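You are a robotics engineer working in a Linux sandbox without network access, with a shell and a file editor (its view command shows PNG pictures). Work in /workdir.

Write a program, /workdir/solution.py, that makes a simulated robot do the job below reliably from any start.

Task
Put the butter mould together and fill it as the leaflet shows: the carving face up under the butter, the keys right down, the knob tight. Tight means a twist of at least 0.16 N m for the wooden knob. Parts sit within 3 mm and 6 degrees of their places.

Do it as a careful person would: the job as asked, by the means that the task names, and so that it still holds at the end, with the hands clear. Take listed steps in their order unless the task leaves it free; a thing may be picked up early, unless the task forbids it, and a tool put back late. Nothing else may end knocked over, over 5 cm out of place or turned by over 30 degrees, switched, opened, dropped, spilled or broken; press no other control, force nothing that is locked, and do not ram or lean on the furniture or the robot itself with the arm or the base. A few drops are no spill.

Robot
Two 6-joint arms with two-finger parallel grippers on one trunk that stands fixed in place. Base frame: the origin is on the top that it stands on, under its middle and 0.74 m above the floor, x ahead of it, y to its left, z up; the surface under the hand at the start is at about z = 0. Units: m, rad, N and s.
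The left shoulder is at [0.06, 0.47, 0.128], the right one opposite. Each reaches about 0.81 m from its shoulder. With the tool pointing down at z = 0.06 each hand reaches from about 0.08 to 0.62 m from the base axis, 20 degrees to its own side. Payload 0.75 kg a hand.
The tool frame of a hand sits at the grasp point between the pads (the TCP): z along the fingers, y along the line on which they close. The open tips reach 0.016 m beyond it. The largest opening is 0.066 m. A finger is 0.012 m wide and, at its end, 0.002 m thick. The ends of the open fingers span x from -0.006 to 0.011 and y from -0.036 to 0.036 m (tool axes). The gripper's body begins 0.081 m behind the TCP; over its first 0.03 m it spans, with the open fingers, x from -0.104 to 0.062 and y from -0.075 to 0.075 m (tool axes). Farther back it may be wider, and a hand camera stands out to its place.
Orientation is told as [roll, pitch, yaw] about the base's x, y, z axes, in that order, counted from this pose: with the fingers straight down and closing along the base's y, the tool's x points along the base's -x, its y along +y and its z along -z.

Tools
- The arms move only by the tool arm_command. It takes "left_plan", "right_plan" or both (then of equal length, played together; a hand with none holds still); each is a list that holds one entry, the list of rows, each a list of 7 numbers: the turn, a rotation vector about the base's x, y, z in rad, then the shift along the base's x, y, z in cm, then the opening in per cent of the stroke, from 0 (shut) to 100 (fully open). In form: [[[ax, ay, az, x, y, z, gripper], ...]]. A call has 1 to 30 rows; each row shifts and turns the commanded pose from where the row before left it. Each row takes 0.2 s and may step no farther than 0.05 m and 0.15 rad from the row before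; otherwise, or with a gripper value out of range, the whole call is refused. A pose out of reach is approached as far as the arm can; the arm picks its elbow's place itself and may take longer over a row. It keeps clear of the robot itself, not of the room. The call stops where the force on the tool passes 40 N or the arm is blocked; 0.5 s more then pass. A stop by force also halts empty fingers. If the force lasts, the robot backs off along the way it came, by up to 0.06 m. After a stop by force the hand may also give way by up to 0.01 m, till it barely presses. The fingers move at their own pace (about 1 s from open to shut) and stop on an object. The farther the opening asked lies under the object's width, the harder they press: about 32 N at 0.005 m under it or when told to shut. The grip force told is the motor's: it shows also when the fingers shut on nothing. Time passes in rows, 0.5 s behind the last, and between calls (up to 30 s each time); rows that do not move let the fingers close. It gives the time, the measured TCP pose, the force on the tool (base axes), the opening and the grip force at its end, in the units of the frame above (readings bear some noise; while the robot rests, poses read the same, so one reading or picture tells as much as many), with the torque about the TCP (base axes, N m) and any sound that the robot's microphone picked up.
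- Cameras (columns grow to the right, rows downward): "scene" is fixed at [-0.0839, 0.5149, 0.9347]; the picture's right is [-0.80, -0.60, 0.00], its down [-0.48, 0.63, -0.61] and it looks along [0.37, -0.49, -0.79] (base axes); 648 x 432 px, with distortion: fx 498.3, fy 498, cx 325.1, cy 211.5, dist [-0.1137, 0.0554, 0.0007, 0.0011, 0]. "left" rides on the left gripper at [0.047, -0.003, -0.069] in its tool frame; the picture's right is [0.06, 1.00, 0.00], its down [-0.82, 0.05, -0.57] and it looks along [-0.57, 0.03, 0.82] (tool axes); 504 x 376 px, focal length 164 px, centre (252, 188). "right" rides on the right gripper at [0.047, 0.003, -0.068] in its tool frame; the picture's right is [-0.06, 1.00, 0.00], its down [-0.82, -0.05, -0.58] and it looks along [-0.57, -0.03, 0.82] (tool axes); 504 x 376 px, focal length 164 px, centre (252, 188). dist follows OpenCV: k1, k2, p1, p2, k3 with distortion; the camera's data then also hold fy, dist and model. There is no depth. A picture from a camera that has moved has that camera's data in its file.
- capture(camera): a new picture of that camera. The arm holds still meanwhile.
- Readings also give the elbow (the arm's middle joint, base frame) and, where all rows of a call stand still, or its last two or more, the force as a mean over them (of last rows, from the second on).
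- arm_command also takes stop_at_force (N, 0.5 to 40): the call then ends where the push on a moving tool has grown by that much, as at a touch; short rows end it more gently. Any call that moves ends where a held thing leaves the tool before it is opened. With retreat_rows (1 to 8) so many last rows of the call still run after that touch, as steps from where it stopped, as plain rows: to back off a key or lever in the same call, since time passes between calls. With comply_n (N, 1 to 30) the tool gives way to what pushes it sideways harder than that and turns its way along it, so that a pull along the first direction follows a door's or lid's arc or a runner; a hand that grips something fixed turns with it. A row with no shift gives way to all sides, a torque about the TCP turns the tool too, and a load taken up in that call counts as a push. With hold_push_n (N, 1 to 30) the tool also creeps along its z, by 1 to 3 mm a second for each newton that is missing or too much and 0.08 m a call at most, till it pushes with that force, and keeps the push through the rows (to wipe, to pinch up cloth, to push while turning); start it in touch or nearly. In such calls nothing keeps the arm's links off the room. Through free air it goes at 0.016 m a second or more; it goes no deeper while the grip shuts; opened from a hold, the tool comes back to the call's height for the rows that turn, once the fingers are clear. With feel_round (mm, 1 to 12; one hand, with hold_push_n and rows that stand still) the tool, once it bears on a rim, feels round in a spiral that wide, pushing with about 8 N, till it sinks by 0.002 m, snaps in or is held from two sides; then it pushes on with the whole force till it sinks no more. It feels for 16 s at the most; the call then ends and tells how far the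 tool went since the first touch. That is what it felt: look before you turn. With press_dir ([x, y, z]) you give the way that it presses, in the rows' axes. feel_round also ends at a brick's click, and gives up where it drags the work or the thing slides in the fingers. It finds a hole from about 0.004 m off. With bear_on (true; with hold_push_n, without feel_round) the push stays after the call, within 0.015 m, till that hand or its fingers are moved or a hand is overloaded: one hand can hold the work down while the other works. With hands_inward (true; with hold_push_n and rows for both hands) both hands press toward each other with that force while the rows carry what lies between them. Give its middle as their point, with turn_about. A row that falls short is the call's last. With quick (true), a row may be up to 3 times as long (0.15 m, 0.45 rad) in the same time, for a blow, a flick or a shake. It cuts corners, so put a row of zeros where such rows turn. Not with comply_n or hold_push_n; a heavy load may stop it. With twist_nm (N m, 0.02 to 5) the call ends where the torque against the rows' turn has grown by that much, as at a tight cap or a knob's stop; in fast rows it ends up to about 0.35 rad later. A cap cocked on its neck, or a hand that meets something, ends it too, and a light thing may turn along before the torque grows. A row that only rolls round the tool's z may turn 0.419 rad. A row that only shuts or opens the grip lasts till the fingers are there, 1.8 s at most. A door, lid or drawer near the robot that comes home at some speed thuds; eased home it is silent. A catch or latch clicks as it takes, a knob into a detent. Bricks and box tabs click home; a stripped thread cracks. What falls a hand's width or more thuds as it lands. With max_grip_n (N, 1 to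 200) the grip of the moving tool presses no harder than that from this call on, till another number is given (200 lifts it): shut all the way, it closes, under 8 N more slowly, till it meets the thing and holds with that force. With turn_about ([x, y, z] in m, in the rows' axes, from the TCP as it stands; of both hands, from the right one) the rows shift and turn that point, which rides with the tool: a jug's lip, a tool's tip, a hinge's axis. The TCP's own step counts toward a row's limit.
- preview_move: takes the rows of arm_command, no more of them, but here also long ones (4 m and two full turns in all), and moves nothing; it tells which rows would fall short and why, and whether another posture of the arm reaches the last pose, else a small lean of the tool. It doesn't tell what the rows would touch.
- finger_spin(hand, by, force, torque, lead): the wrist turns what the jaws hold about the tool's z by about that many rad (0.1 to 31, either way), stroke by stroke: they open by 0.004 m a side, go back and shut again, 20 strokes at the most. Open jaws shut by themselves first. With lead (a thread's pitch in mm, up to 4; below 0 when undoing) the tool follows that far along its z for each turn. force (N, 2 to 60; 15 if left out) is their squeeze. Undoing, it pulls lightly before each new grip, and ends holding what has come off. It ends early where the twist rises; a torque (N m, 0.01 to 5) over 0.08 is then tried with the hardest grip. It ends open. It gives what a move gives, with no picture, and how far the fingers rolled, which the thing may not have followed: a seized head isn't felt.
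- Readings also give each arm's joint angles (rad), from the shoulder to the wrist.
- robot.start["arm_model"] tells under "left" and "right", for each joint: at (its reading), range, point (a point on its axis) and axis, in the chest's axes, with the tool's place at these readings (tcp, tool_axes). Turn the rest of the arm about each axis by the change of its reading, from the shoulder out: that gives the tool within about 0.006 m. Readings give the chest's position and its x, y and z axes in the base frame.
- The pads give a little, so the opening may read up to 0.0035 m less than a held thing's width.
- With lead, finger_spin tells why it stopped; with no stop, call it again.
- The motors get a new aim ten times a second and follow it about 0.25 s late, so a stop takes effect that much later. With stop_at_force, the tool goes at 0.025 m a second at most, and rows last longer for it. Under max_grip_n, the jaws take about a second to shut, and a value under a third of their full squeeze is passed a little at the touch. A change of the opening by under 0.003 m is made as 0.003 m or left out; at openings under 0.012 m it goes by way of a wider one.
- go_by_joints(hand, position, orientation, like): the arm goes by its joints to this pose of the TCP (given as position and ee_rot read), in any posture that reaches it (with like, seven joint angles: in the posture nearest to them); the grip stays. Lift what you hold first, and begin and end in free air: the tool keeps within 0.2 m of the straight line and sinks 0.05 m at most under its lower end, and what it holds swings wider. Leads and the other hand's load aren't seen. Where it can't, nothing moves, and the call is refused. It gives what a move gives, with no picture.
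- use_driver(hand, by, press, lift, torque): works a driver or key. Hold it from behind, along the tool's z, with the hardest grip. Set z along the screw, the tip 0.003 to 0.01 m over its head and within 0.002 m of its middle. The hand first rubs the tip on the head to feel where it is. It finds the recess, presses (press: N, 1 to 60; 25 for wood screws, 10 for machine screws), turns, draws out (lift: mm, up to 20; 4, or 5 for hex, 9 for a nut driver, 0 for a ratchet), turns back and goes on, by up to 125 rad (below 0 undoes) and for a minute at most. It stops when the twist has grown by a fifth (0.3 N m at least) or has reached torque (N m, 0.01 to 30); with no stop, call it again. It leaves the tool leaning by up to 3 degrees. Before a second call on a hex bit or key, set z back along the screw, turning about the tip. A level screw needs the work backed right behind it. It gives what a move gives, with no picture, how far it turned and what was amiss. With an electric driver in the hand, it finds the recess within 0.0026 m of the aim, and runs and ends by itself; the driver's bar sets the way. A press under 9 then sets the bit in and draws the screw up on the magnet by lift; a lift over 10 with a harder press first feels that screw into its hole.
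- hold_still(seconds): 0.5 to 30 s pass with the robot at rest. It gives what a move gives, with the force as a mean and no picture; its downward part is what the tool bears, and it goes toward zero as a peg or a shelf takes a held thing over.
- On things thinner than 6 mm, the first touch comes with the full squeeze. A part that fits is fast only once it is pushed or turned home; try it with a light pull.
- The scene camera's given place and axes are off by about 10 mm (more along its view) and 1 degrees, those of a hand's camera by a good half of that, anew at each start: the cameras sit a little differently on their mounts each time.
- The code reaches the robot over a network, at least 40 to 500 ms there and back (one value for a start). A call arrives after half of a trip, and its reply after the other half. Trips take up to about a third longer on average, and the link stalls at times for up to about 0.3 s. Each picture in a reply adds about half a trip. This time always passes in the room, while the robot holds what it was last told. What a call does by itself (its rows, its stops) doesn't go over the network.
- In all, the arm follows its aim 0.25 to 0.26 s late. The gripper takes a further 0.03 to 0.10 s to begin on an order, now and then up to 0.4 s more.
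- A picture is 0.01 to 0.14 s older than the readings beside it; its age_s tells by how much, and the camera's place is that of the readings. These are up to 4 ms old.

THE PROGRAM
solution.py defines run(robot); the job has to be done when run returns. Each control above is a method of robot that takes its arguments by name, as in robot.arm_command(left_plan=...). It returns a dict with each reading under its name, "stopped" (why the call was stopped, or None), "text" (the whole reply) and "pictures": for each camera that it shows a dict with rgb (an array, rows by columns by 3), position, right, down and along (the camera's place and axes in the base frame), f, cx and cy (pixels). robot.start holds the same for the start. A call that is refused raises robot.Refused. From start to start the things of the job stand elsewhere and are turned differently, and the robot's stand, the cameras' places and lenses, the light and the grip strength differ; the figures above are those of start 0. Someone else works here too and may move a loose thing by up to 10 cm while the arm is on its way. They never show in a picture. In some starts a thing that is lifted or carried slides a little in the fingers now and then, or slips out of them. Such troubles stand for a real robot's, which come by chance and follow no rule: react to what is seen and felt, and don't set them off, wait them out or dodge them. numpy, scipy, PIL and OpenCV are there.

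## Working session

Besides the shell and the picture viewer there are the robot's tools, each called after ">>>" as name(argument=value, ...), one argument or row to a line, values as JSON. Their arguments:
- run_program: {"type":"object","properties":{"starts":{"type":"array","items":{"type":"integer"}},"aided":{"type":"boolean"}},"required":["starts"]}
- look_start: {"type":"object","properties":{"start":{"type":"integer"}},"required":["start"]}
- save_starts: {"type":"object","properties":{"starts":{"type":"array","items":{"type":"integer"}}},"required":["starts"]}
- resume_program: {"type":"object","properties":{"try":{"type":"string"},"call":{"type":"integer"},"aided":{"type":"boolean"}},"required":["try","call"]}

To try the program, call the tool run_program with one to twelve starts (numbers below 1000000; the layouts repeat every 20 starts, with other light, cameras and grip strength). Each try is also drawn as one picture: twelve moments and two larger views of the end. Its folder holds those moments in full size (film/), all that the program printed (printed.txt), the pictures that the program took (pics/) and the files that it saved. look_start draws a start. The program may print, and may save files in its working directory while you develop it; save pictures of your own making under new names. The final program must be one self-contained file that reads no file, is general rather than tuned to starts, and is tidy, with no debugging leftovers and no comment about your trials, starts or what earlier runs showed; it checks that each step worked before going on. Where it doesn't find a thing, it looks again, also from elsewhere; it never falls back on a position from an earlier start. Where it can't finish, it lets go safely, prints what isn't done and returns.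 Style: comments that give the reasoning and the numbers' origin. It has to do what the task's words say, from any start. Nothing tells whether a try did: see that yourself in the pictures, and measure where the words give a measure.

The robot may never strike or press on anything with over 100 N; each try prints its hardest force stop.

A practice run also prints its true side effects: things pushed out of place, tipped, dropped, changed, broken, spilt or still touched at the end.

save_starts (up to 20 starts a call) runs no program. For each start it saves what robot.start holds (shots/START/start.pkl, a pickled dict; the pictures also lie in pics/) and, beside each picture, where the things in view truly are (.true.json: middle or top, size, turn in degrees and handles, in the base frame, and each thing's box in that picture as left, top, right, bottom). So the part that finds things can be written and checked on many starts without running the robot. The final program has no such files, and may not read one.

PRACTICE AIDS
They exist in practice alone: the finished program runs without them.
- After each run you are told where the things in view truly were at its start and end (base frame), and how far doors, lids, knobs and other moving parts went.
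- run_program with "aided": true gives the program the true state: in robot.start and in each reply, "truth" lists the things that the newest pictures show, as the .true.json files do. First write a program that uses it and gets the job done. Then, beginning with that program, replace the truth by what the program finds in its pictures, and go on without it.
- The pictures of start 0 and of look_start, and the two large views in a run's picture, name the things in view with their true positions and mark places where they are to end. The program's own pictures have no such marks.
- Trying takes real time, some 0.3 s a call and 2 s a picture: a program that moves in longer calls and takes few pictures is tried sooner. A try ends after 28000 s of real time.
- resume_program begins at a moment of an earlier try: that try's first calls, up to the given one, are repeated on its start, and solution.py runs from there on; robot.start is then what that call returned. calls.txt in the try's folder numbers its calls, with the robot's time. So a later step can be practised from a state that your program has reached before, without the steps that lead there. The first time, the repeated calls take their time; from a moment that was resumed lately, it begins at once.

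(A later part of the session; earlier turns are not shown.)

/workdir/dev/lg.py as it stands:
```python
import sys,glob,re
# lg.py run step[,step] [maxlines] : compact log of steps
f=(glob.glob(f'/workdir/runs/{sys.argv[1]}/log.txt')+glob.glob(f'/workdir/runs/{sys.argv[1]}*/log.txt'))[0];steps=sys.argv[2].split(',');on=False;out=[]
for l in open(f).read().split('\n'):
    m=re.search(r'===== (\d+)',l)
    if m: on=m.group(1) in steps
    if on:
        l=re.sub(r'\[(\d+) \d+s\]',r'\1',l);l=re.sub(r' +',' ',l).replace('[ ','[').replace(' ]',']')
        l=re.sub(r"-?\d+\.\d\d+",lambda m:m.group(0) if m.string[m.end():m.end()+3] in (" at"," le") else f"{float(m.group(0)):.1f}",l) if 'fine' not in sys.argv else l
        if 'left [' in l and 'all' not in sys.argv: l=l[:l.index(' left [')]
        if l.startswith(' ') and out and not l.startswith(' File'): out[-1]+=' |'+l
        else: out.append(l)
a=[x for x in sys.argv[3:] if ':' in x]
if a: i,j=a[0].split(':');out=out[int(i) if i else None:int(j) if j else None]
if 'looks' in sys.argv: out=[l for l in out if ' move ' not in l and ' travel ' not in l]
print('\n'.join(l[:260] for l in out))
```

View /workdir/pics/a.png

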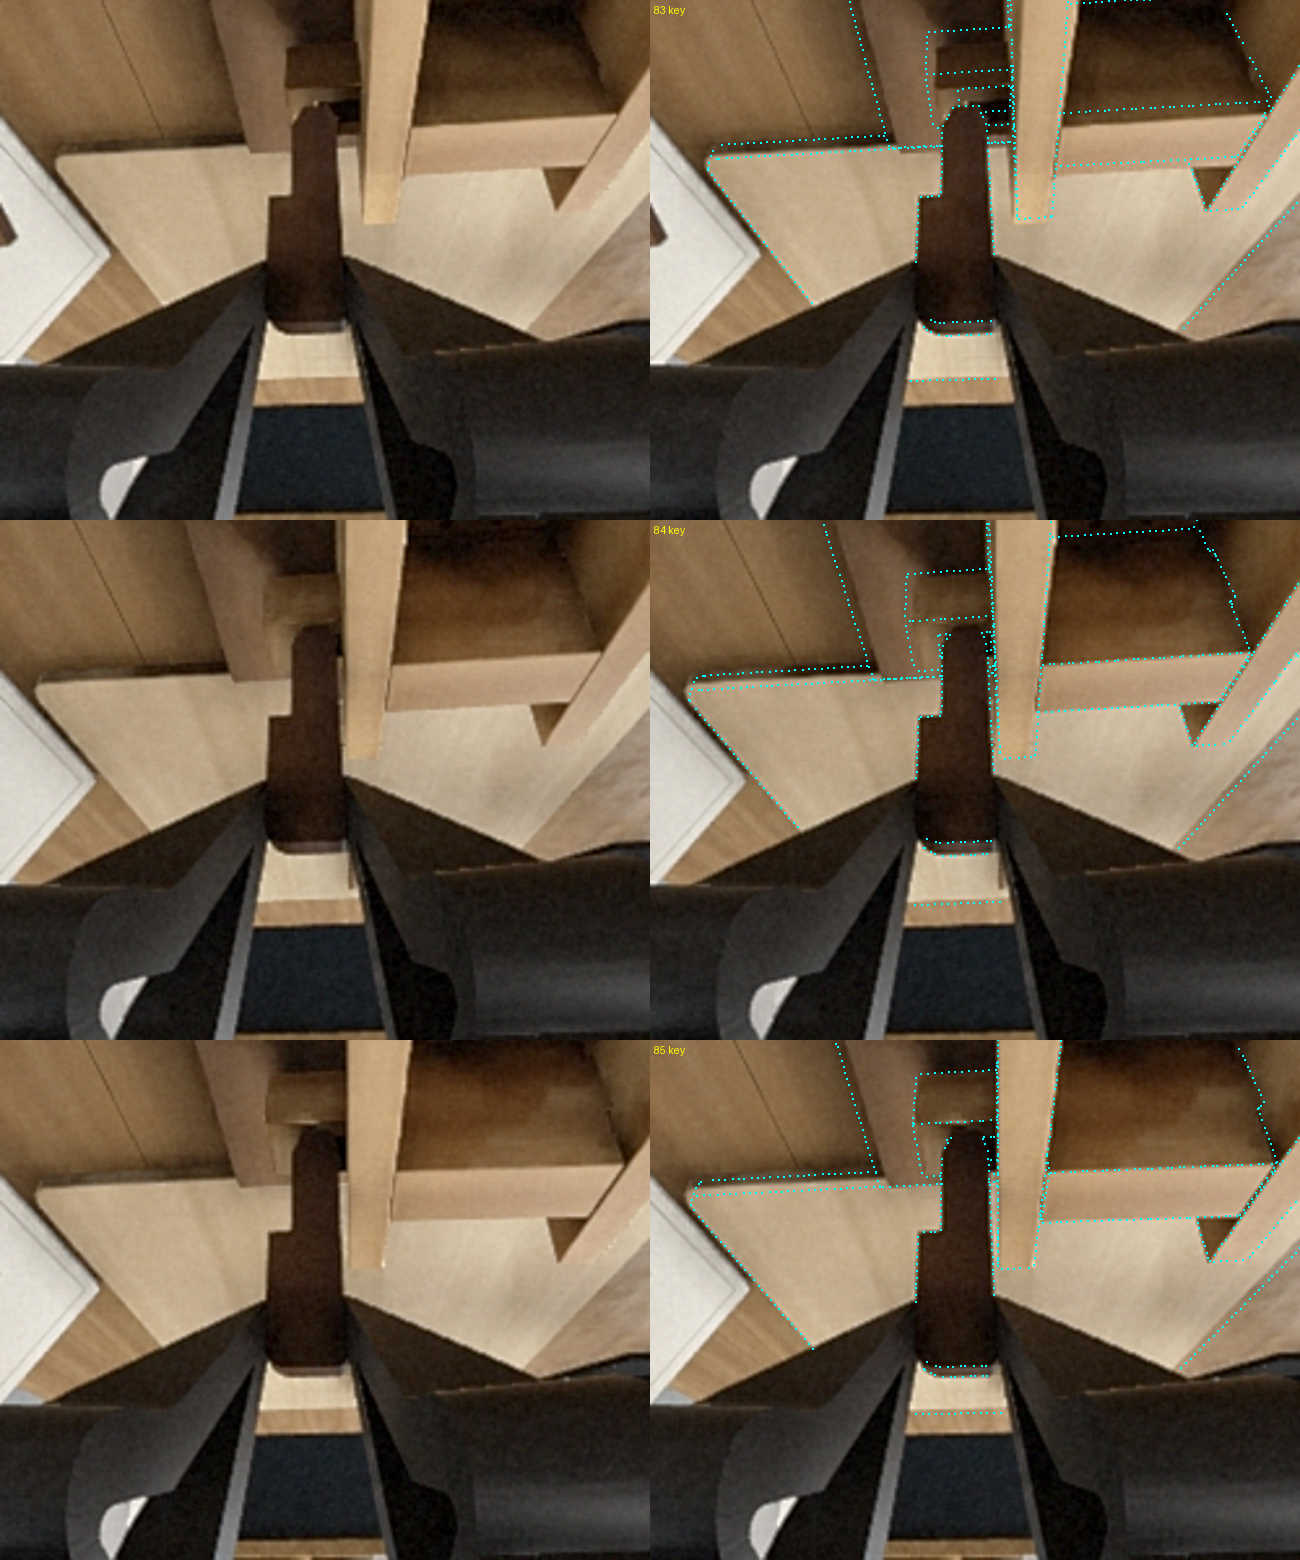

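```bash
cd /workdir && python3 dev/lg.py 029_start3 4 fine | sed -n '8,40p' | sed -E 's/ q2 [0-9.]+//; s/ tw .*//; s/\| e 0.*//' | cut -c1-150
```

```text
125 look#49 0.84 | side board 0.81 at [12.35 366.33 -11.89] [-0.08 -0.23 0.08]
126 move l off [1.09 -1.88 -2.31] [-0.55 -0.13 -0.18] F [0.8, -1.8, 4.3]
127 grip 0 -> 0.0115 24.3
128 move l off [-1.12 -2.41 -2.97] [-0.1 0.33 -0.03] F [-0.6, 0.6, -6.2]
129 true side [0.347, 0.378, 0.073] -90.0 0;
129 look#50 0.81 | load 0.80 at [12.23 365.06 19.74] [-0.06 0.51 0.15] tips [-0.29 -28.19 42.61] [-44.46 0.59 0.14]
131 travel l off [-0.84 -1.56 1.25] [-0.12 -0.13 0.24] F [-4.0, 3.9, -0.2]
132 true side [0.412, 0.017, 0.084] 94.0 0;
132 look#51 0.75 | load 0.79 at [77.59 -1.05 30.27] [-0.43 -0.19 3.85] tips [-0.12 -27.81 42.89] [-44.46 0.64 0.39] 
133 move l off [-0.81 -0.8 -0.7] [-0.11 -0.32 0.29] F [1.9, -2.0, 3.2]
134 true side [0.413, 0.019, 0.06] 94.0 0;
134 look#52 0.76 | load 0.80 at [79.13 2.37 5.83] [0.08 -0.14 4.08] tips [-0.15 -27.86 42.84] [-44.46 0.62 0.4] 
135 move l off [0.04 -1.9 2.73] [-0.07 -0.24 0.15] F [-1.1, 2.6, 3.9]
136 true side [0.414, 0.018, 0.053] 94.0 0;
136 look#53 0.73 | load 0.79 at [80.99 0.69 -1.55] [-0.08 -0.21 3.93] tips [-0.18 -27.87 42.84] [-44.47 0.61 0.4] 
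137 move l off [-0.32 -1.35 0.04] [0.01 0.07 0.12] F [7.5, -7.5, 0.0]
138 move l off [2.24 0.01 1.39] [-0.07 -0.6 0.05] F [10.3, -8.9, -2.2]
139 true mould [0.333, 0.017, 0.011] -90.0 0; side [0.405, 0.02, 0.054] 93.0 1;
139 look#54 0.73 | load 0.80 at [71.91 2.25 0.49] [0.09 -0.73 3.27] tips [0.3 -27.64 42.75] [-44.74 0.17 1.02] 
140 move l off [-2.74 0.63 -0.18] [0.19 0.01 -0.31] F [-6.4, 5.0, 2.5]
141 move l off [3.13 0.27 1.18] [-0.15 -0.46 0.13] F [9.7, -8.6, -3.7]
142 look#55 0.73 | load 0.80 at [72.65 1.7 0.33] [-0.22 -0.43 3.89] tips [0.28 -27.63 42.76] [-44.74 0.16 1.02] 
143 move l off [-1.79 0.19 0.29] [0.01 -0.23 -0.31] F [-7.9, 7.5, 0.5]
144 move l off [0.76 0.24 0.2] [0. -0.47 0.28] F [8.5, -7.3, -1.7]
145 true side [0.402, 0.018, 0.053] 95.0 0;
145 look#56 0.72 | load 0.80 at [69.75 0.76 -1.08] [0.04 -0.49 4.13] tips [0.26 -27.63 42.76] [-44.75 0.15 1.02] 
145 entered [-0. -0. -0.]
146 move l off [-1.15 -0.76 0.27] [0.02 0.11 -0.01] F [7.1, -6.8, -3.9]
147 true side [0.393, 0.019, 0.054] 94.0 0;
147 look#57 0.71 | load 0.81 at [60.55 0.67 -0.89] [0.05 0.17 3.44] tips [0.25 -27.63 42.76] [-44.75 0.15 1.02] 
147 entered [-0. -0. -0.]
148 move l off [-1.1 -0.3 0.2] [-0.14 -0.19 -0.15] F [7.2, -8.2, -4.3]
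149 true end [0.332, 0.078, 0.049] -89.0 2; side [0.384, 0.02, 0.054] 90.0 0; carved [0.332, 0.018, 0.028] 91.0 0;
```

```bash
cd /workdir && python3 dev/lg.py 029_start5 1,2,3,4,5,7,8,9,10,11,12,13 fine | grep -E "=====|true|STOP|SOUND" | cut -c1-230 | awk '/===== 11/{f=1} f' | head -32; echo;  python3 dev/lg.py 029_start6 13 fine | grep -E "true|STOP|SOUND|enter|load" | sed -E 's/\| e 0.*//' | cut -c1-150 | head -30
```

```text
319 ===== 11 butter
324 true side [0.451, 0.003, 0.03] -106.0 28;
328 true mould [0.3, 0.019, 0.011] -92.0 0; end [0.434, 0.078, 0.048] -111.0 43; side [0.442, 0.01, 0.026] -109.0 47; end [0.349, -0.024, 0.039] -4.0 93; side [0.242, 0.034, 0.034] -101.0 101; walnut [0.411, 0.113, 0.018] -33.0 11
330 true butter [0.335, 0.017, 0.121] 84.0 4;
332 true butter [0.334, 0.017, 0.101] 85.0 3;
334 true butter [0.333, 0.017, 0.09] 85.0 3;
336 true walnut [0.285, -0.037, 0.041] 82.0 67; butter [0.334, 0.016, 0.08] 86.0 1;
340 true end [0.35, -0.021, 0.043] 47.0 106; walnut [0.384, -0.023, 0.05] -133.0 80; walnut [0.288, -0.053, 0.032] 86.0 81; butter [0.351, 0.052, 0.055] 63.0 18;
340 ===== 12 presser
349 true presser [0.384, -0.387, 0.065] -15.0 0;
352 true presser [0.334, 0.016, 0.133] 90.0 0;
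354 true presser [0.334, 0.016, 0.11] 90.0 0;
356 true end [0.438, 0.081, 0.048] -113.0 42; side [0.444, 0.013, 0.026] -111.0 46; end [0.351, -0.019, 0.047] 63.0 116; walnut [0.412, 0.114, 0.017] -30.0 113; walnut [0.392, -0.004, 0.045] -117.0 70; butter [0.353, 0.057, 0.052]
359 true end [0.44, 0.083, 0.048] -114.0 42; walnut [0.409, 0.018, 0.008] 157.0 86; butter [0.354, 0.061, 0.052] 61.0 14; presser [0.336, 0.015, 0.103] 90.0 1;
362 true side [0.446, 0.016, 0.026] -112.0 46; walnut [0.414, 0.116, 0.017] -26.0 112;
364 true end [0.444, 0.087, 0.047] -116.0 42; side [0.448, 0.019, 0.026] -113.0 46; end [0.348, -0.027, 0.039] -4.0 92; walnut [0.415, 0.117, 0.017] -22.0 112; walnut [0.409, 0.019, 0.008] 153.0 84; walnut [0.271, -0.082, 0.026] 2
368 true walnut [0.271, -0.082, 0.026] 17.0 90; presser [0.34, -0.001, 0.085] 79.0 16;
368 ===== 13 knob
377 true wooden [0.471, -0.26, 0.059] -90.0 0;
379 true walnut [0.271, -0.082, 0.026] 39.0 90; wooden [0.198, -0.023, 0.051] -36.0 1;
381 true side [0.238, 0.035, 0.04] -100.0 112; walnut [0.271, -0.082, 0.026] -171.0 90; wooden [0.193, -0.02, 0.048] -35.0 14;
383 true mould [0.314, 0.018, 0.011] -89.0 0; end [0.447, 0.085, 0.048] -110.0 42; side [0.458, 0.018, 0.026] -107.0 46; end [0.363, -0.025, 0.039] -1.0 93; side [0.222, 0.035, 0.033] -88.0 155; walnut [0.423, 0.12, 0.017] -28.0 1
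386 true mould [0.32, 0.02, 0.011] -88.0 0; end [0.451, 0.084, 0.047] -108.0 42; side [0.463, 0.017, 0.026] -106.0 46; end [0.37, -0.023, 0.039] 0.0 93; side [0.217, 0.036, 0.021] -88.0 121; walnut [0.428, 0.122, 0.017] -33.0 112;
399 true walnut [0.42, 0.024, 0.008] 171.0 84;
 File "solution.py", line 1407, in run | note('=====', i, name); t = time.process_time(); step() | ~~~~^^

345 true wooden [0.472, -0.26, 0.059] -90.0 0;
345 look#134 0.75 | load 0.80 at [137.92 -275.43 18.76] [0.74 0.69 -2.36] tips [-0.29 2.58 20.5] [-0.85 -0.09 0.11]
347 true wooden [0.197, -0.026, 0.045] -43.0 1;
347 look#135 0.71 | load 0.69 at [-138.14 -41.05 5.76] [0.47 0.49 45.2] tips [-0.3 2.58 20.5] [-0.86 -0.09 0.11] 
349 true wooden [0.199, -0.026, 0.024] -43.0 1;
349 look#136 0.72 | load 0.69 at [-136.28 -40.79 -14.86] [0.15 0.18 45.03] tips [-0.3 2.57 20.5] [-0.87 -0.09 0.11] 
351 true wooden [0.199, -0.026, 0.017] -43.0 1;
351 look#137 0.75 | load 0.69 at [-136.98 -40.7 -21.68] [0.48 0.02 45.13] tips [-0.3 2.57 20.5] [-0.87 -0.1 0.11] 
364 true wooden [0.197, -0.026, 0.048] -43.0 0;
364 look#141 0.65 | load 0.68 at [-137.65 -40.61 8.93] [0.87 -0.17 45.51] tips [0.07 3.81 20.71] [-0.23 0.14 -0.15]
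367 true wooden [0.334, 0.015, 0.161] 92.0 1;
367 look#142 0.72 | load 0.79 at [-1.03 0.72 121.74] [-0.13 -0.06 -0.49] tips [-0.06 -4.44 21.66] [0.37 -0.16 -0.01] 
369 true wooden [0.334, 0.013, 0.136] 91.0 1;
369 look#143 0.74 | load 0.77 at [-1. -1.44 96.64] [0.29 0.2 -0.59] tips [-0.05 -4.43 21.65] [0.37 -0.16 -0.01] 
371 true wooden [0.334, 0.012, 0.131] 91.0 1;
371 look#144 0.71 | load 0.75 at [-1.08 -2.36 92.4] [-0.41 -0.31 -0.71] tips [-0.04 -4.42 21.65] [0.36 -0.16 -0.01] 
374 look#145 0.71 | load 0.76 at [-0.6 -3.99 90.6] [-0.38 -0.21 -0.75] tips [-0.04 -4.42 21.65] [0.36 -0.16 -0.01] 
374 entered [0. -0. 0.]
381 true presser [0.337, 0.014, 0.094] 90.0 0; wooden [0.226, 0.007, 0.017] -153.0 74;
```

```bash
cd /workdir && ls && ls dev && wc -l dev/g_*.py && cat dev/build.py && cat dev/g_geom.py dev/g_shape.py
```

```text
all.txt
dev
pics
runs
shots
solution.py
start0
base0.py
build.py
c1.py
c2.py
g_bench.py
g_geom.py
g_hand.py
g_job.py
g_models.py
g_shape.py
g_vision.py
lay.py
lg.py
lib.py
mounts.pkl
sheet.py
show.py
t1.py
t10.py
t11.py
t12.py
t13.py
t14.py
t15.py
t2.py
t3.py
t4.py
t5.py
t6.py
t7.py
t8.py
t9.py
viewT.pkl
x_dev.py
x_id.py
x_knob.py
x_spin.py
x_survey.py
  213 dev/g_bench.py
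  114 dev/g_geom.py
  221 dev/g_hand.py
  363 dev/g_job.py
   61 dev/g_models.py
  137 dev/g_shape.py
  216 dev/g_vision.py
 1325 total
import sys,os,json
parts=['g_geom','g_shape','g_models','g_vision','g_hand','g_bench','g_job']
s=''.join(open(f'/workdir/dev/{p}.py').read() for p in parts if os.path.exists(f'/workdir/dev/{p}.py'))
cfg={}
for a in sys.argv[1:]:
    if '=' in a:
        k,v=a.split('=');cfg[k]=int(v) if v.lstrip('-').isdigit() else v
    else: s+='\n\n'+open(f'/workdir/dev/{a}.py').read()
s=s.replace("CFG = json.load(open('/workdir/dev/cfg.json')) if os.path.exists('/workdir/dev/cfg.json') else {}",f'CFG = {cfg!r}')
open('/workdir/solution.py','w').write(s);compile(s,'solution.py','exec');print(s.count('\n'),'lines')
import copy

import cv2
import numpy as np
from scipy.linalg import block_diag
from scipy.spatial import ConvexHull
from scipy.spatial.transform import Rotation

MM = 1e-3
DEG = np.pi / 180
X, Y, Z = np.eye(3)
DOWN = np.diag([-1.0, 1.0, -1.0])  # the tool's axes when its roll, pitch and yaw read zero


# ---------------------------------------------------------------- poses (4 x 4 matrices)

def rot(vector):
    return cv2.Rodrigues(np.asarray(vector, float))[0]


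def rotvec(R):
    return Rotation.from_matrix(R).as_rotvec()


def pose(p=(0, 0, 0), R=None, yaw=0.0):
    T = np.eye(4)
    T[:3, :3] = rot(Z * yaw) if R is None else R
    T[:3, 3] = p
    return T


def inv(T):
    return pose(-T[:3, :3].T @ T[:3, 3], T[:3, :3].T)


def apply(T, points):
    return np.asarray(points) @ T[:3, :3].T + T[:3, 3]


def nudged(T, step):
    """T shifted by step[:3] and turned about its own origin by step[3:], in the outer axes."""
    return pose(T[:3, 3] + step[:3], rot(step[3:]) @ T[:3, :3])


def shifted(T, d):
    return pose(T[:3, 3] + d, T[:3, :3])


def gap(A, B):
    """The step for which nudged(B, step) is A."""
    return np.r_[A[:3, 3] - B[:3, 3], rotvec(A[:3, :3] @ B[:3, :3].T)]


def yaw_of(T):
    return np.arctan2(T[1, 0], T[0, 0])


def wrap(angle, period=2 * np.pi):
    return (angle + period / 2) % period - period / 2


def unit(v):
    return v / np.linalg.norm(v, axis=-1, keepdims=True)


def norm(v):
    return float(np.linalg.norm(v))


def spread(shift, turn, axes=np.eye(3), pivot=np.zeros(3)):
    """A pose's covariance from standard deviations in mm and degrees: one number, or one for each axis.

    The turns are about a point that lies at pivot from the pose's origin.
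    """
    modes = np.kron(np.eye(2), axes)
    modes[:3, 3:] = np.cross(pivot, axes.T).T
    return modes * np.r_[np.ones(3) * shift * MM, np.ones(3) * turn * DEG] ** 2 @ modes.T


class Chain:
    """One arm's kinematics, from the model that the robot gives."""
    USED = [0, 1, 3, 4, 5, 6]  # the third of the seven listed joints has no travel

    def __init__(self, start, side):
        model = start["arm_model"][side]
        chest = np.array([0, 0, start["chest position"][2]])
        self.at = np.array(model["at"])[self.USED]
        self.range = np.array(model["range"])[self.USED]
        self.point = np.array(model["point"])[self.USED] + chest
        self.axis = unit(np.array(model["axis"])[self.USED])
        axes = Rotation.from_matrix(np.array(model["tool_axes"]).T).as_matrix()
        self.tool = pose(model["tcp"] + chest, axes)

    def forward(self, q):
        """The tool's pose and its Jacobian (rows: shift, then turn)."""
        T, axes, points = np.eye(4), [], []
        for a, c, angle in zip(self.axis, self.point, q - self.at):
            axes.append(T[:3, :3] @ a)
            points.append(apply(T, c))
            R = rot(a * angle)
            T = T @ pose(c - R @ c, R)
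        T = T @ self.tool
        return T, np.c_[np.cross(axes, T[:3, 3] - points), axes].T

    def inverse(self, T, q):
        """The joint angles near q that put the tool at T, or None."""
        for _ in range(25):
            now, J = self.forward(q)
            miss = gap(T, now)
            if norm(miss[:3]) < 1e-5 and norm(miss[3:]) < 1e-4:
                return q
            step = np.linalg.solve(J.T @ J + 1e-5 * np.eye(6), J.T @ miss)
            q = q + step * min(1.0, 0.35 / np.abs(step).max())
        return None


# ---------------------------------------------------------------- shapes

def box(x, y, z):
    """The corners of a box, in mm; a single number stands for that much to either side."""
    spans = [(-s, s) if np.isscalar(s) else s for s in (x, y, z)]
    return np.array([[a, b, c] for a in spans[0] for b in spans[1] for c in spans[2]], float)


def slab(outline, half):
    """An outline of (x, z) points, drawn out along y."""
    return np.array([[x, y, z] for x, z in outline for y in (-half, half)], float)


def turned(profile, sides=24):
    """A turned piece from (radius, z) points."""
    angles = np.arange(sides) * 2 * np.pi / sides
    return np.array([[r * np.cos(a), r * np.sin(a), z] for r, z in profile for a in angles])


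def rounded(x, y, radius, levels):
    """A plate with round corners; levels are (inset, z) pairs."""
    angles = np.linspace(0, np.pi / 2, 5)
    return np.array([[sx * (x - radius + (radius - inset) * np.cos(a)),
                      sy * (y - radius + (radius - inset) * np.sin(a)), z]
                     for inset, z in levels for sx in (-1, 1) for sy in (-1, 1) for a in angles])


def rectangle(x, y, z):
    c = box(x, y, (z, z))[[0, 2, 6, 4]]
    return [(c[i], c[(i + 1) % 4]) for i in range(4)]


class Solid:
    """A convex piece: the points x with normal . x + offset <= 0 for all its faces."""

    def __init__(self, corners):
        self.hull = ConvexHull(corners)
        planes = np.unique(self.hull.equations.round(7), axis=0)
        self.normal, self.offset = planes[:, :3], planes[:, 3]
        self.centre = corners.mean(0)
        self.radius = np.linalg.norm(corners - self.centre, axis=1).max()

    def depth(self, points):
        """How far inside the points lie (below zero: at least that far outside)."""
        return -(points @ self.normal.T + self.offset).max(1)

    def edges(self):
        h = self.hull
        for i, neighbours in enumerate(h.neighbors):
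            for k, j in enumerate(neighbours):
                if j > i and h.equations[i, :3] @ h.equations[j, :3] < 0.99999:
                    a, b = h.points[np.delete(h.simplices[i], k)]
                    yield a, b, h.equations[i, :3], h.equations[j, :3]

    def hides(self, eye, points):
        """Which lines of sight pass through the piece, shrunk a little so that it spares its own edges."""
        ray = points - eye
        along = np.clip(ray @ (self.centre - eye) / (ray * ray).sum(1), 0, 1)
        near = np.linalg.norm(eye + along[:, None] * ray - self.centre, axis=1) < self.radius
        if near.any():
            slope = ray[near] @ self.normal.T + 1e-12
            cut = -(self.normal @ eye + self.offset + 0.1 * MM) / slope
            enter = np.where(slope < 0, cut, 0).max(1)
            leave = np.where(slope > 0, cut, 1).min(1)
            near[near] = np.maximum(enter, 0) < np.minimum(leave, 1)
        return near


class Shape:
    """A rigid thing made of convex pieces (mm), with a point on each mm of its edges.

    marks are edges that lie in an upward face: the rim of a shallow slot, a sheet of paper.
    """

    def __init__(self, *pieces, marks=()):
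        self.solids = [Solid(p * MM) for p in pieces]
        corners = np.vstack(pieces) * MM
        self.centre = (corners.min(0) + corners.max(0)) / 2
        self.radius = np.linalg.norm(corners - self.centre, axis=1).max()
        runs = [self._run(a * MM, b * MM, Z, Z, 1.0) for a, b in marks]
        for solid in self.solids:
            others = [s for s in self.solids if s is not solid]
            for a, b, n1, n2 in solid.edges():
                # Where faces meet at under 40 degrees, the edge shows only as an outline.
                run = self._run(a, b, n1, n2, float(n1 @ n2 < np.cos(40 * DEG)))
                # An edge is gone where another piece lies against one of its faces.
                free = np.ones(len(run), bool)
                for face, other_face in ((n1, n2), (n2, n1)):
                    probe = run[:, :3] + 0.05 * MM * (face - unit(other_face - face * (n1 @ n2)))
                    for other in others:
                        free &= other.depth(probe) < 0
                runs.append(run[free])
        table = np.vstack(runs)
        self.points, self.steps, self.n1, self.n2 = (table[:, i:i + 3] for i in (0, 3, 6, 9))
        self.crease = table[:, 12] > 0
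        self.probes = np.vstack([self.points[::3], [s.centre for s in self.solids]])  # for collision tests

    @staticmethod
    def _run(a, b, n1, n2, crease):
        count = max(1, round(norm(b - a) / MM))
        points = a + np.outer((np.arange(count) + 0.5) / count, b - a)
        return np.c_[points, np.tile(np.r_[(b - a) / count, n1, n2, crease], (count, 1))]

    def depth(self, points):
        return np.max([s.depth(points) for s in self.solids], axis=0)

    def hides(self, eye, points):
        hidden = np.zeros(len(points), bool)
        for solid in self.solids:
            hidden |= solid.hides(eye, points)
        return hidden


class Body:
    """A shape at a pose in the base frame."""

    def __init__(self, shape, T, name=""):
        self.shape, self.T, self.name = shape, T, name
        self.home = None  # its place in the mould, once it has been put there
        self.score = 0.0  # its support in the newest picture

    def hides(self, eye, points):
        back = inv(self.T)
        return self.shape.hides(apply(back, eye), apply(back, points))

    def depth(self, points):
        return self.shape.depth(apply(inv(self.T), points))


def clearance(a, b):
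    """About how far apart two bodies are; below zero, how deep they run into each other."""
    apart = norm(apply(a.T, a.shape.centre) - apply(b.T, b.shape.centre)) - a.shape.radius - b.shape.radius
    if apart > 0.03:
        return apart
    return -max(p.depth(apply(q.T, q.shape.probes)).max() for p, q in ((a, b), (b, a)))
```

```bash
cd /workdir && cat dev/g_models.py dev/g_vision.py
```

```text
# ---------------------------------------------------------------- the kit
# Sizes in mm, measured in close pictures. Each part's origin is the middle of its underside,
# and its axes are those that it has in the finished mould, whose length runs along y.

SLOT_Y = 59.0
PLINTH = Shape(box(90, 110, (0, 22)),
               marks=[e for s in (-1, 1) for e in rectangle(28.6, (s * SLOT_Y - 9.6, s * SLOT_Y + 9.6), 22)])


def _end_board():
    pieces = [box(28, 9, (0, 70))]
    for s in (-1, 1):
        z = (29, 50)
        pieces += [box((s * 28, s * 39), 9, z), box((s * 55, s * 64), 9, z),
                   box((s * 39, s * 55), (4, 9), z), box((s * 39, s * 55), (-9, -4), z)]
    return Shape(*pieces)


def _side_board():
    pieces = [box(6, 90, (0, 20)), box(6, 90, (43, 62)), box(6, 49.4, (20, 43))]
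    return Shape(*pieces, *[box(6, (s * 68.6, s * 90), (20, 43)) for s in (-1, 1)])


END_BOARD, SIDE_BOARD = _end_board(), _side_board()
KEY = Shape(slab([(-7.2, 0), (0, 0), (3.5, 8.5), (3.5, 34.5), (-9.5, 34.5), (-9.5, 8.5)], 3.5),
            slab([(-9.5, 34.5), (9.5, 34.5), (9.5, 66.5), (8, 70), (4, 72), (-9.5, 72)], 3.5))
BLOCK = Shape(box(27.3, 49.4, (0, 12)))
BUTTER = Shape(rounded(26, 48, 4, [(4, 0), (1.2, 1.2), (0, 4), (0, 34), (1.2, 36.8), (4, 38)]))
PRESSER = Shape(box(27, 49, (0, 10.8)), turned([(11, 10.8), (11, 32)]), turned([(4, 32), (4, 44)], 12))
KNOB = Shape(turned([(11, 0), (11, 8)]), turned([(11, 8), (17.2, 15), (18, 17), (18, 29), (17, 31), (15, 32.2), (7, 33)]))
# One tray holds the side boards between rails; the other has holders for the keys and a sheet of paper.
RAILS = [(-100, 70), (-15, 70)]
HOLDERS = [(-112.3, y) for y in (125.1, 65.1, 5.1, -54.9)]
_TRAY = rounded(165, 175, 10, [(0, 0), (0, 10)])
MOULD_TRAY = Shape(_TRAY, *[box((x + s * 6.5, x + s * 13), (y - 40, y + 40), (10, 22))
                            for x, y in RAILS for s in (-1, 1)])
BUTTER_TRAY = Shape(_TRAY, *[box((x - 15.2, x + 8.7), (y - 9.7, y + 9.7), (10, 32)) for x, y in HOLDERS],
                    marks=rectangle((-40, 45.7), (24.4, 150.5), 10))
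LEAFLET = Shape(slab([(0, 0), (124, 265), (193, 0)], 210))
TRUNK = Body(Shape(box((-100, 95), 70, (0, 500))), np.eye(4))  # the robot's own post and its foot


# The gripper, in the tool's axes. The fingers were measured in the hands' pictures, with y counted
# from their gripping faces; they lean inward and touch a thing only with the last few mm.
TIP = np.array([3.2, 0, 16.3]) * MM  # between the middles of the fingers' ends
STROKE = 66 * MM


def _fingers(*pieces):
    return [Shape(*[np.vstack(p) * [1, s, 1] for p in pieces]) for s in (-1, 1)]


_END = box((-1.7, 8.2), (0, 1.55), (16.3, 16.3))
FINGERTIPS = _fingers([_END, box((-18.3, 17.4), (4.5, 22.1), (-30, -30))])
FINGERS = _fingers([_END, box((-29, 23.4), (7.5, 35.4), (-60, -60))],
                   [box((-22, 21), (6, 27), (-40, -40)), box((-29, 26), (7, 45), (-47, -80))])
# The gripper's body as the robot's description gives it, and a 42 mm housing behind the camera's lens.
PALM = Shape(box((-104, 62), 75, (-160, -81)),
             slab([(64, -57), (30, -81), (43, -100), (77, -76)], 24))


# ---------------------------------------------------------------- fitting shapes to pictures

class View:
    """A hand camera's picture; T is the camera's pose (right, down, along), which fits refine."""

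    def __init__(self, picture):
        self.f, self.centre = picture["f"], np.array([picture["cx"], picture["cy"]]) - 0.5
        axes = np.array([picture["right"], picture["down"], picture["along"]]).T
        self.T = self.told = pose(picture["position"], Rotation.from_matrix(axes).as_matrix())
        self.load(np.asarray(picture["rgb"]))

    def load(self, rgb):
        self.rgb, self.size = rgb, np.array(rgb.shape[1::-1])
        self.blind = np.zeros(rgb.shape[:2], bool)  # where the fingers are
        # Wood on wood differs more in hue than in brightness, so the hue counts extra.
        mix = np.array([[1 / 3, 1 / 3, 1 / 3], [0.9, -0.9, 0], [0.45, 0.45, -0.9]], np.float32)
        colour = cv2.GaussianBlur(rgb.astype(np.float32) @ mix.T, (0, 0), 0.7)
        self.gx = cv2.Scharr(colour, cv2.CV_32F, 1, 0) / 32
        self.gy = cv2.Scharr(colour, cv2.CV_32F, 0, 1) / 32

    def project(self, points):
        local = (points - self.T[:3, 3]) @ self.T[:3, :3]
        depth = np.maximum(local[..., 2:], 1e-4)
        return self.f * local[..., :2] / depth + self.centre, local[..., 2]

    def rays(self, uv):
        return np.c_[(uv - self.centre) / self.f, np.ones(len(uv))] @ self.T[:3, :3].T

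    def shows(self, uv, depth):
        inside = (uv > 3) & (uv < self.size - 4)
        inside = inside[..., 0] & inside[..., 1] & (depth > 0.015)
        pixel = np.where(inside[..., None], uv + 0.5, 0).astype(int)
        return inside & ~self.blind[pixel[..., 1], pixel[..., 0]]

    def covered(self, bodies):
        """Which pixels look at one of these bodies, which are close to the camera."""
        v, u = np.mgrid[1:self.size[1]:3, 1:self.size[0]:3]
        eye, rays = self.T[:3, 3], self.rays(np.c_[u.ravel(), v.ravel()])
        hidden = np.any([body.hides(eye, eye + 0.3 * rays) for body in bodies], axis=0)
        hidden = cv2.resize(hidden.reshape(u.shape).astype(np.float32), tuple(self.size)) > 0.3
        return cv2.dilate(hidden.astype(np.uint8), np.ones((3, 3))) > 0

    def contrast(self, uv):
        """A function that tells, for the normals (nx, ny) of edges at these pixels, how clearly they show.

        That is the colour's slope across the edge, less a part of its slope along it.
        """
        where = uv.astype(np.float32)
        gx, gy = (cv2.remap(g, where, None, cv2.INTER_LINEAR) for g in (self.gx, self.gy))
        xx, xy, yy = (np.einsum("...c,...c", a, b) for a, b in ((gx, gx), (gx, gy), (gy, gy)))
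        return lambda nx, ny: np.sqrt(np.maximum((xx - yy) * (nx * nx - ny * ny) + 4 * xy * nx * ny, 0)
                                      / (nx * nx + ny * ny + 1e-12))


class Edges:
    """The edge points of a body that a view shows, about `spacing` pixels apart."""

    def __init__(self, view, body, others=(), spacing=2.5):
        self.view, self.body = view, body
        s, eye = body.shape, view.T[:3, 3]
        to_eye = apply(inv(body.T), eye) - s.points
        front1, front2 = (s.n1 * to_eye).sum(1) > 0, (s.n2 * to_eye).sum(1) > 0
        index = np.flatnonzero((front1 != front2) | (front1 & s.crease))
        uv, depth = view.project(apply(body.T, s.points[index]))
        step = view.project(apply(body.T, s.points[index] + s.steps[index]))[0] - uv
        shown = view.shows(uv, depth)
        length = np.cumsum(np.linalg.norm(step, axis=1) * shown)
        keep = np.flatnonzero(shown & (np.diff(np.floor(length / spacing), prepend=0) > 0))
        for other in (body, *others):
            if len(keep):
                keep = keep[~other.hides(eye, apply(body.T, s.points[index[keep]]))]
        self.index, self.uv = index[keep], uv[keep]
        self.local = s.points[self.index]
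        self.normal = unit(step[keep] @ np.array([[0.0, 1], [-1, 0]]))
        self.outline = (front1 != front2)[self.index]

    def __len__(self):
        return len(self.index)

    def search(self, reach):
        """Notes up to four places across each edge point where the picture has an edge."""
        offsets = np.arange(-reach - 1, reach + 1.1, 0.5)
        uv = self.uv[:, None] + offsets[:, None] * self.normal[:, None]
        c = self.view.contrast(uv)(self.normal[:, :1], self.normal[:, 1:])
        before, peak, after = c[:, :-2], c[:, 1:-1], c[:, 2:]
        is_peak = (peak > before) & (peak >= after) & self.view.shows(uv[:, 1:-1], np.ones(peak.shape))
        place = offsets[1:-1] + 0.25 * (after - before) / np.maximum(2 * peak - before - after, 1e-6)
        # Grain and noise give slopes of 1 to 2 grey levels a pixel, true edges 4 and more.
        weight = is_peak * peak ** 2 / (peak ** 2 + 4.0 ** 2) * (1 + peak / 20)
        best = np.argsort(-weight, axis=1)[:, :4]
        self.found, self.weight = (np.take_along_axis(a, best, 1) for a in (place, weight))

    def misses(self, sigma):
        """For each point: how far (px) the picture's edge lies off, and how surely it is that edge."""
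        world = apply(self.body.T, self.local)
        uv, depth = self.view.project(world)
        off = self.found - ((uv - self.uv) * self.normal).sum(1)[:, None]
        share = self.weight * np.exp(-0.5 * (off / sigma) ** 2)
        total = share.sum(1) + 1e-9
        # How the point moves along its normal as it is shifted in the base frame.
        lean = -((uv - self.view.centre) * self.normal).sum(1)
        slope = np.c_[self.view.f * self.normal, lean] / depth[:, None] @ self.view.T[:3, :3].T
        return (share * off).sum(1) / total, total / (total + 0.2), slope, world


def support(views, bodies, hiding=(), few=10):
    """The share of the bodies' edge points that have an edge of the picture within about a pixel."""
    sure = [np.zeros(few)]  # a few points prove nothing
    for view in views:
        for body in bodies:
            edges = Edges(view, body, [o for o in (*bodies, *hiding) if o is not body])
            if len(edges):
                edges.search(2)
                sure.append(edges.misses(0.8)[1])
    return float(np.concatenate(sure).mean())


def fit(views, bodies, free, reach=6, hiding=(), guess=None):
    """Moves the free views and bodies till the bodies' edges lie on those of the pictures.

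    free maps each to the covariance of its present pose. reach is how far off (px) the edges may
    lie. guess may map some to another pose to set out from. Returns the new covariances.
    """
    slot = {item: slice(6 * i, 6 * i + 6) for i, item in enumerate(free)}
    start = {item: item.T for item in free}
    prior = block_diag(*map(np.linalg.inv, free.values()))
    for item, T in (guess or {}).items():
        item.T = T
    for reach in np.geomspace(max(reach, 2), 2, int(np.log2(max(reach, 2)) + 0.5)):
        seen = [Edges(v, b, [o for o in (*bodies, *hiding) if o is not b], max(2.5, reach / 2))
                for v in views for b in bodies if v in free or b in free]
        seen = [e for e in seen if len(e)]
        for e in seen:
            e.search(reach)
        for sigma in np.geomspace(reach / 2, max(0.5, reach / 5), 4).repeat(2):
            H = prior.copy()
            g = prior @ np.concatenate([gap(start[item], item.T) for item in free])
            for e in seen:
                off, sure, slope, world = e.misses(sigma)
                J = np.zeros((len(e), len(prior)))
                for item, sign in ((e.body, 1), (e.view, -1)):
                    if item in slot:
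                        J[:, slot[item]] = sign * np.c_[slope, np.cross(world - item.T[:3, 3], slope)]
                # Neighbouring points share their errors, so each counts as twice as noisy.
                weighted = J.T * (sure / (2 * sigma) ** 2)
                H += weighted @ J
                g += weighted @ off
            step = np.linalg.solve(H, g)
            for item in free:
                item.T = nudged(item.T, step[slot[item]])
    covariance = np.linalg.inv(H)
    return {item: covariance[slot[item], slot[item]] for item in free}


def best_fit(item, doubt, views, bodies, reach, hiding=(), guesses=()):
    """Fits one view or body from its present pose and from each guess. Returns support and covariance."""
    start, tries = item.T, []
    for T in (start, *guesses):
        item.T = start
        after = fit(views, bodies, {item: doubt}, reach, hiding, {item: T})[item]
        tries.append((support(views, bodies, hiding), item.T, after))
    score, item.T, after = max(tries, key=lambda t: t[0])
    return score, after


def scatter(T, doubt, count):
    """Poses round T that are as widely spread as this covariance says."""
    return [nudged(T, step) for step in np.random.default_rng(0).multivariate_normal(np.zeros(6), doubt, count)]


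def likely_poses(shape, views, centre, radius, z, yaws, count, known=()):
    """The best upright poses of a shape within radius of centre, by how its level rims match edges.

    The pictures are laid onto the level of each rim, where only things of that height line up in all.
    The places of the known bodies are left out.
    """
    cell, turns = 2 * MM, 12
    is_rim = (np.abs(shape.n1[:, 2]) > 0.6) != (np.abs(shape.n2[:, 2]) > 0.6)
    is_mark = (shape.n1 == shape.n2).all(1)
    rim = np.flatnonzero((is_rim | is_mark) & (np.abs(shape.steps[:, 2]) < 1e-9))
    rim = rim[::max(1, len(rim) // 150)]
    margin = int(np.linalg.norm(shape.points[:, :2], axis=1).max() / cell) + 2
    inner = int(radius / cell)
    axis = np.arange(-inner - margin, inner + margin + 1) * cell
    evidence = {}
    for level in np.unique(shape.points[rim, 2].round(4)):
        ground = np.dstack(np.broadcast_arrays(centre[0] + axis[:, None], centre[1] + axis, z + level))
        total, weight = np.full((turns, *ground.shape[:2]), 0.1, np.float32), 1.0
        for view in views:
            uv, depth = view.project(ground)
            shown = cv2.erode(view.shows(uv, depth).astype(np.uint8), np.ones((5, 5)))
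            along_x, along_y = ((view.project(ground + d * MM)[0] - uv).astype(np.float32) for d in (X, Y))
            weight, contrast = weight + shown, view.contrast(uv)
            for k, angle in enumerate(np.arange(turns) * np.pi / turns):
                way = float(np.cos(angle)) * along_x + float(np.sin(angle)) * along_y
                c = contrast(way[..., 1], -way[..., 0])
                total[k] += cv2.dilate(c ** 2 / (c ** 2 + 6.0 ** 2), np.ones((3, 3))) * shown
        # Clutter has edges of all directions, so those that stand out from the others count most.
        evidence[level] = ((total - 0.5 * total.mean(0)) / weight).astype(np.float32)
    scores = np.zeros((len(yaws), 2 * inner + 1, 2 * inner + 1), np.float32)
    for score, yaw in zip(scores, yaws):
        for point, step in zip(apply(pose(yaw=yaw), shape.points[rim]), shape.steps[rim]):
            k = round((np.arctan2(step[1], step[0]) + yaw) * turns / np.pi) % turns
            i, j = margin + np.round(point[:2] / cell).astype(int)
            score += evidence[point[2].round(4)][k, i:i + len(score), j:j + len(score)]
    places = ground[margin:-margin, margin:-margin].reshape(-1, 3) * [1, 1, 0] + Z * (z + 16 * MM)
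    for body in known:
        scores[:, body.depth(places).reshape(scores.shape[1:]) > -5 * MM] = -np.inf
    poses = []
    for _ in range(count):
        k, i, j = np.unravel_index(scores.argmax(), scores.shape)
        poses.append(pose([centre[0] + (i - inner) * cell, centre[1] + (j - inner) * cell, z], yaw=yaws[k]))
        scores[:, max(i - 5, 0):i + 6, max(j - 5, 0):j + 6] = -np.inf
    return poses
```

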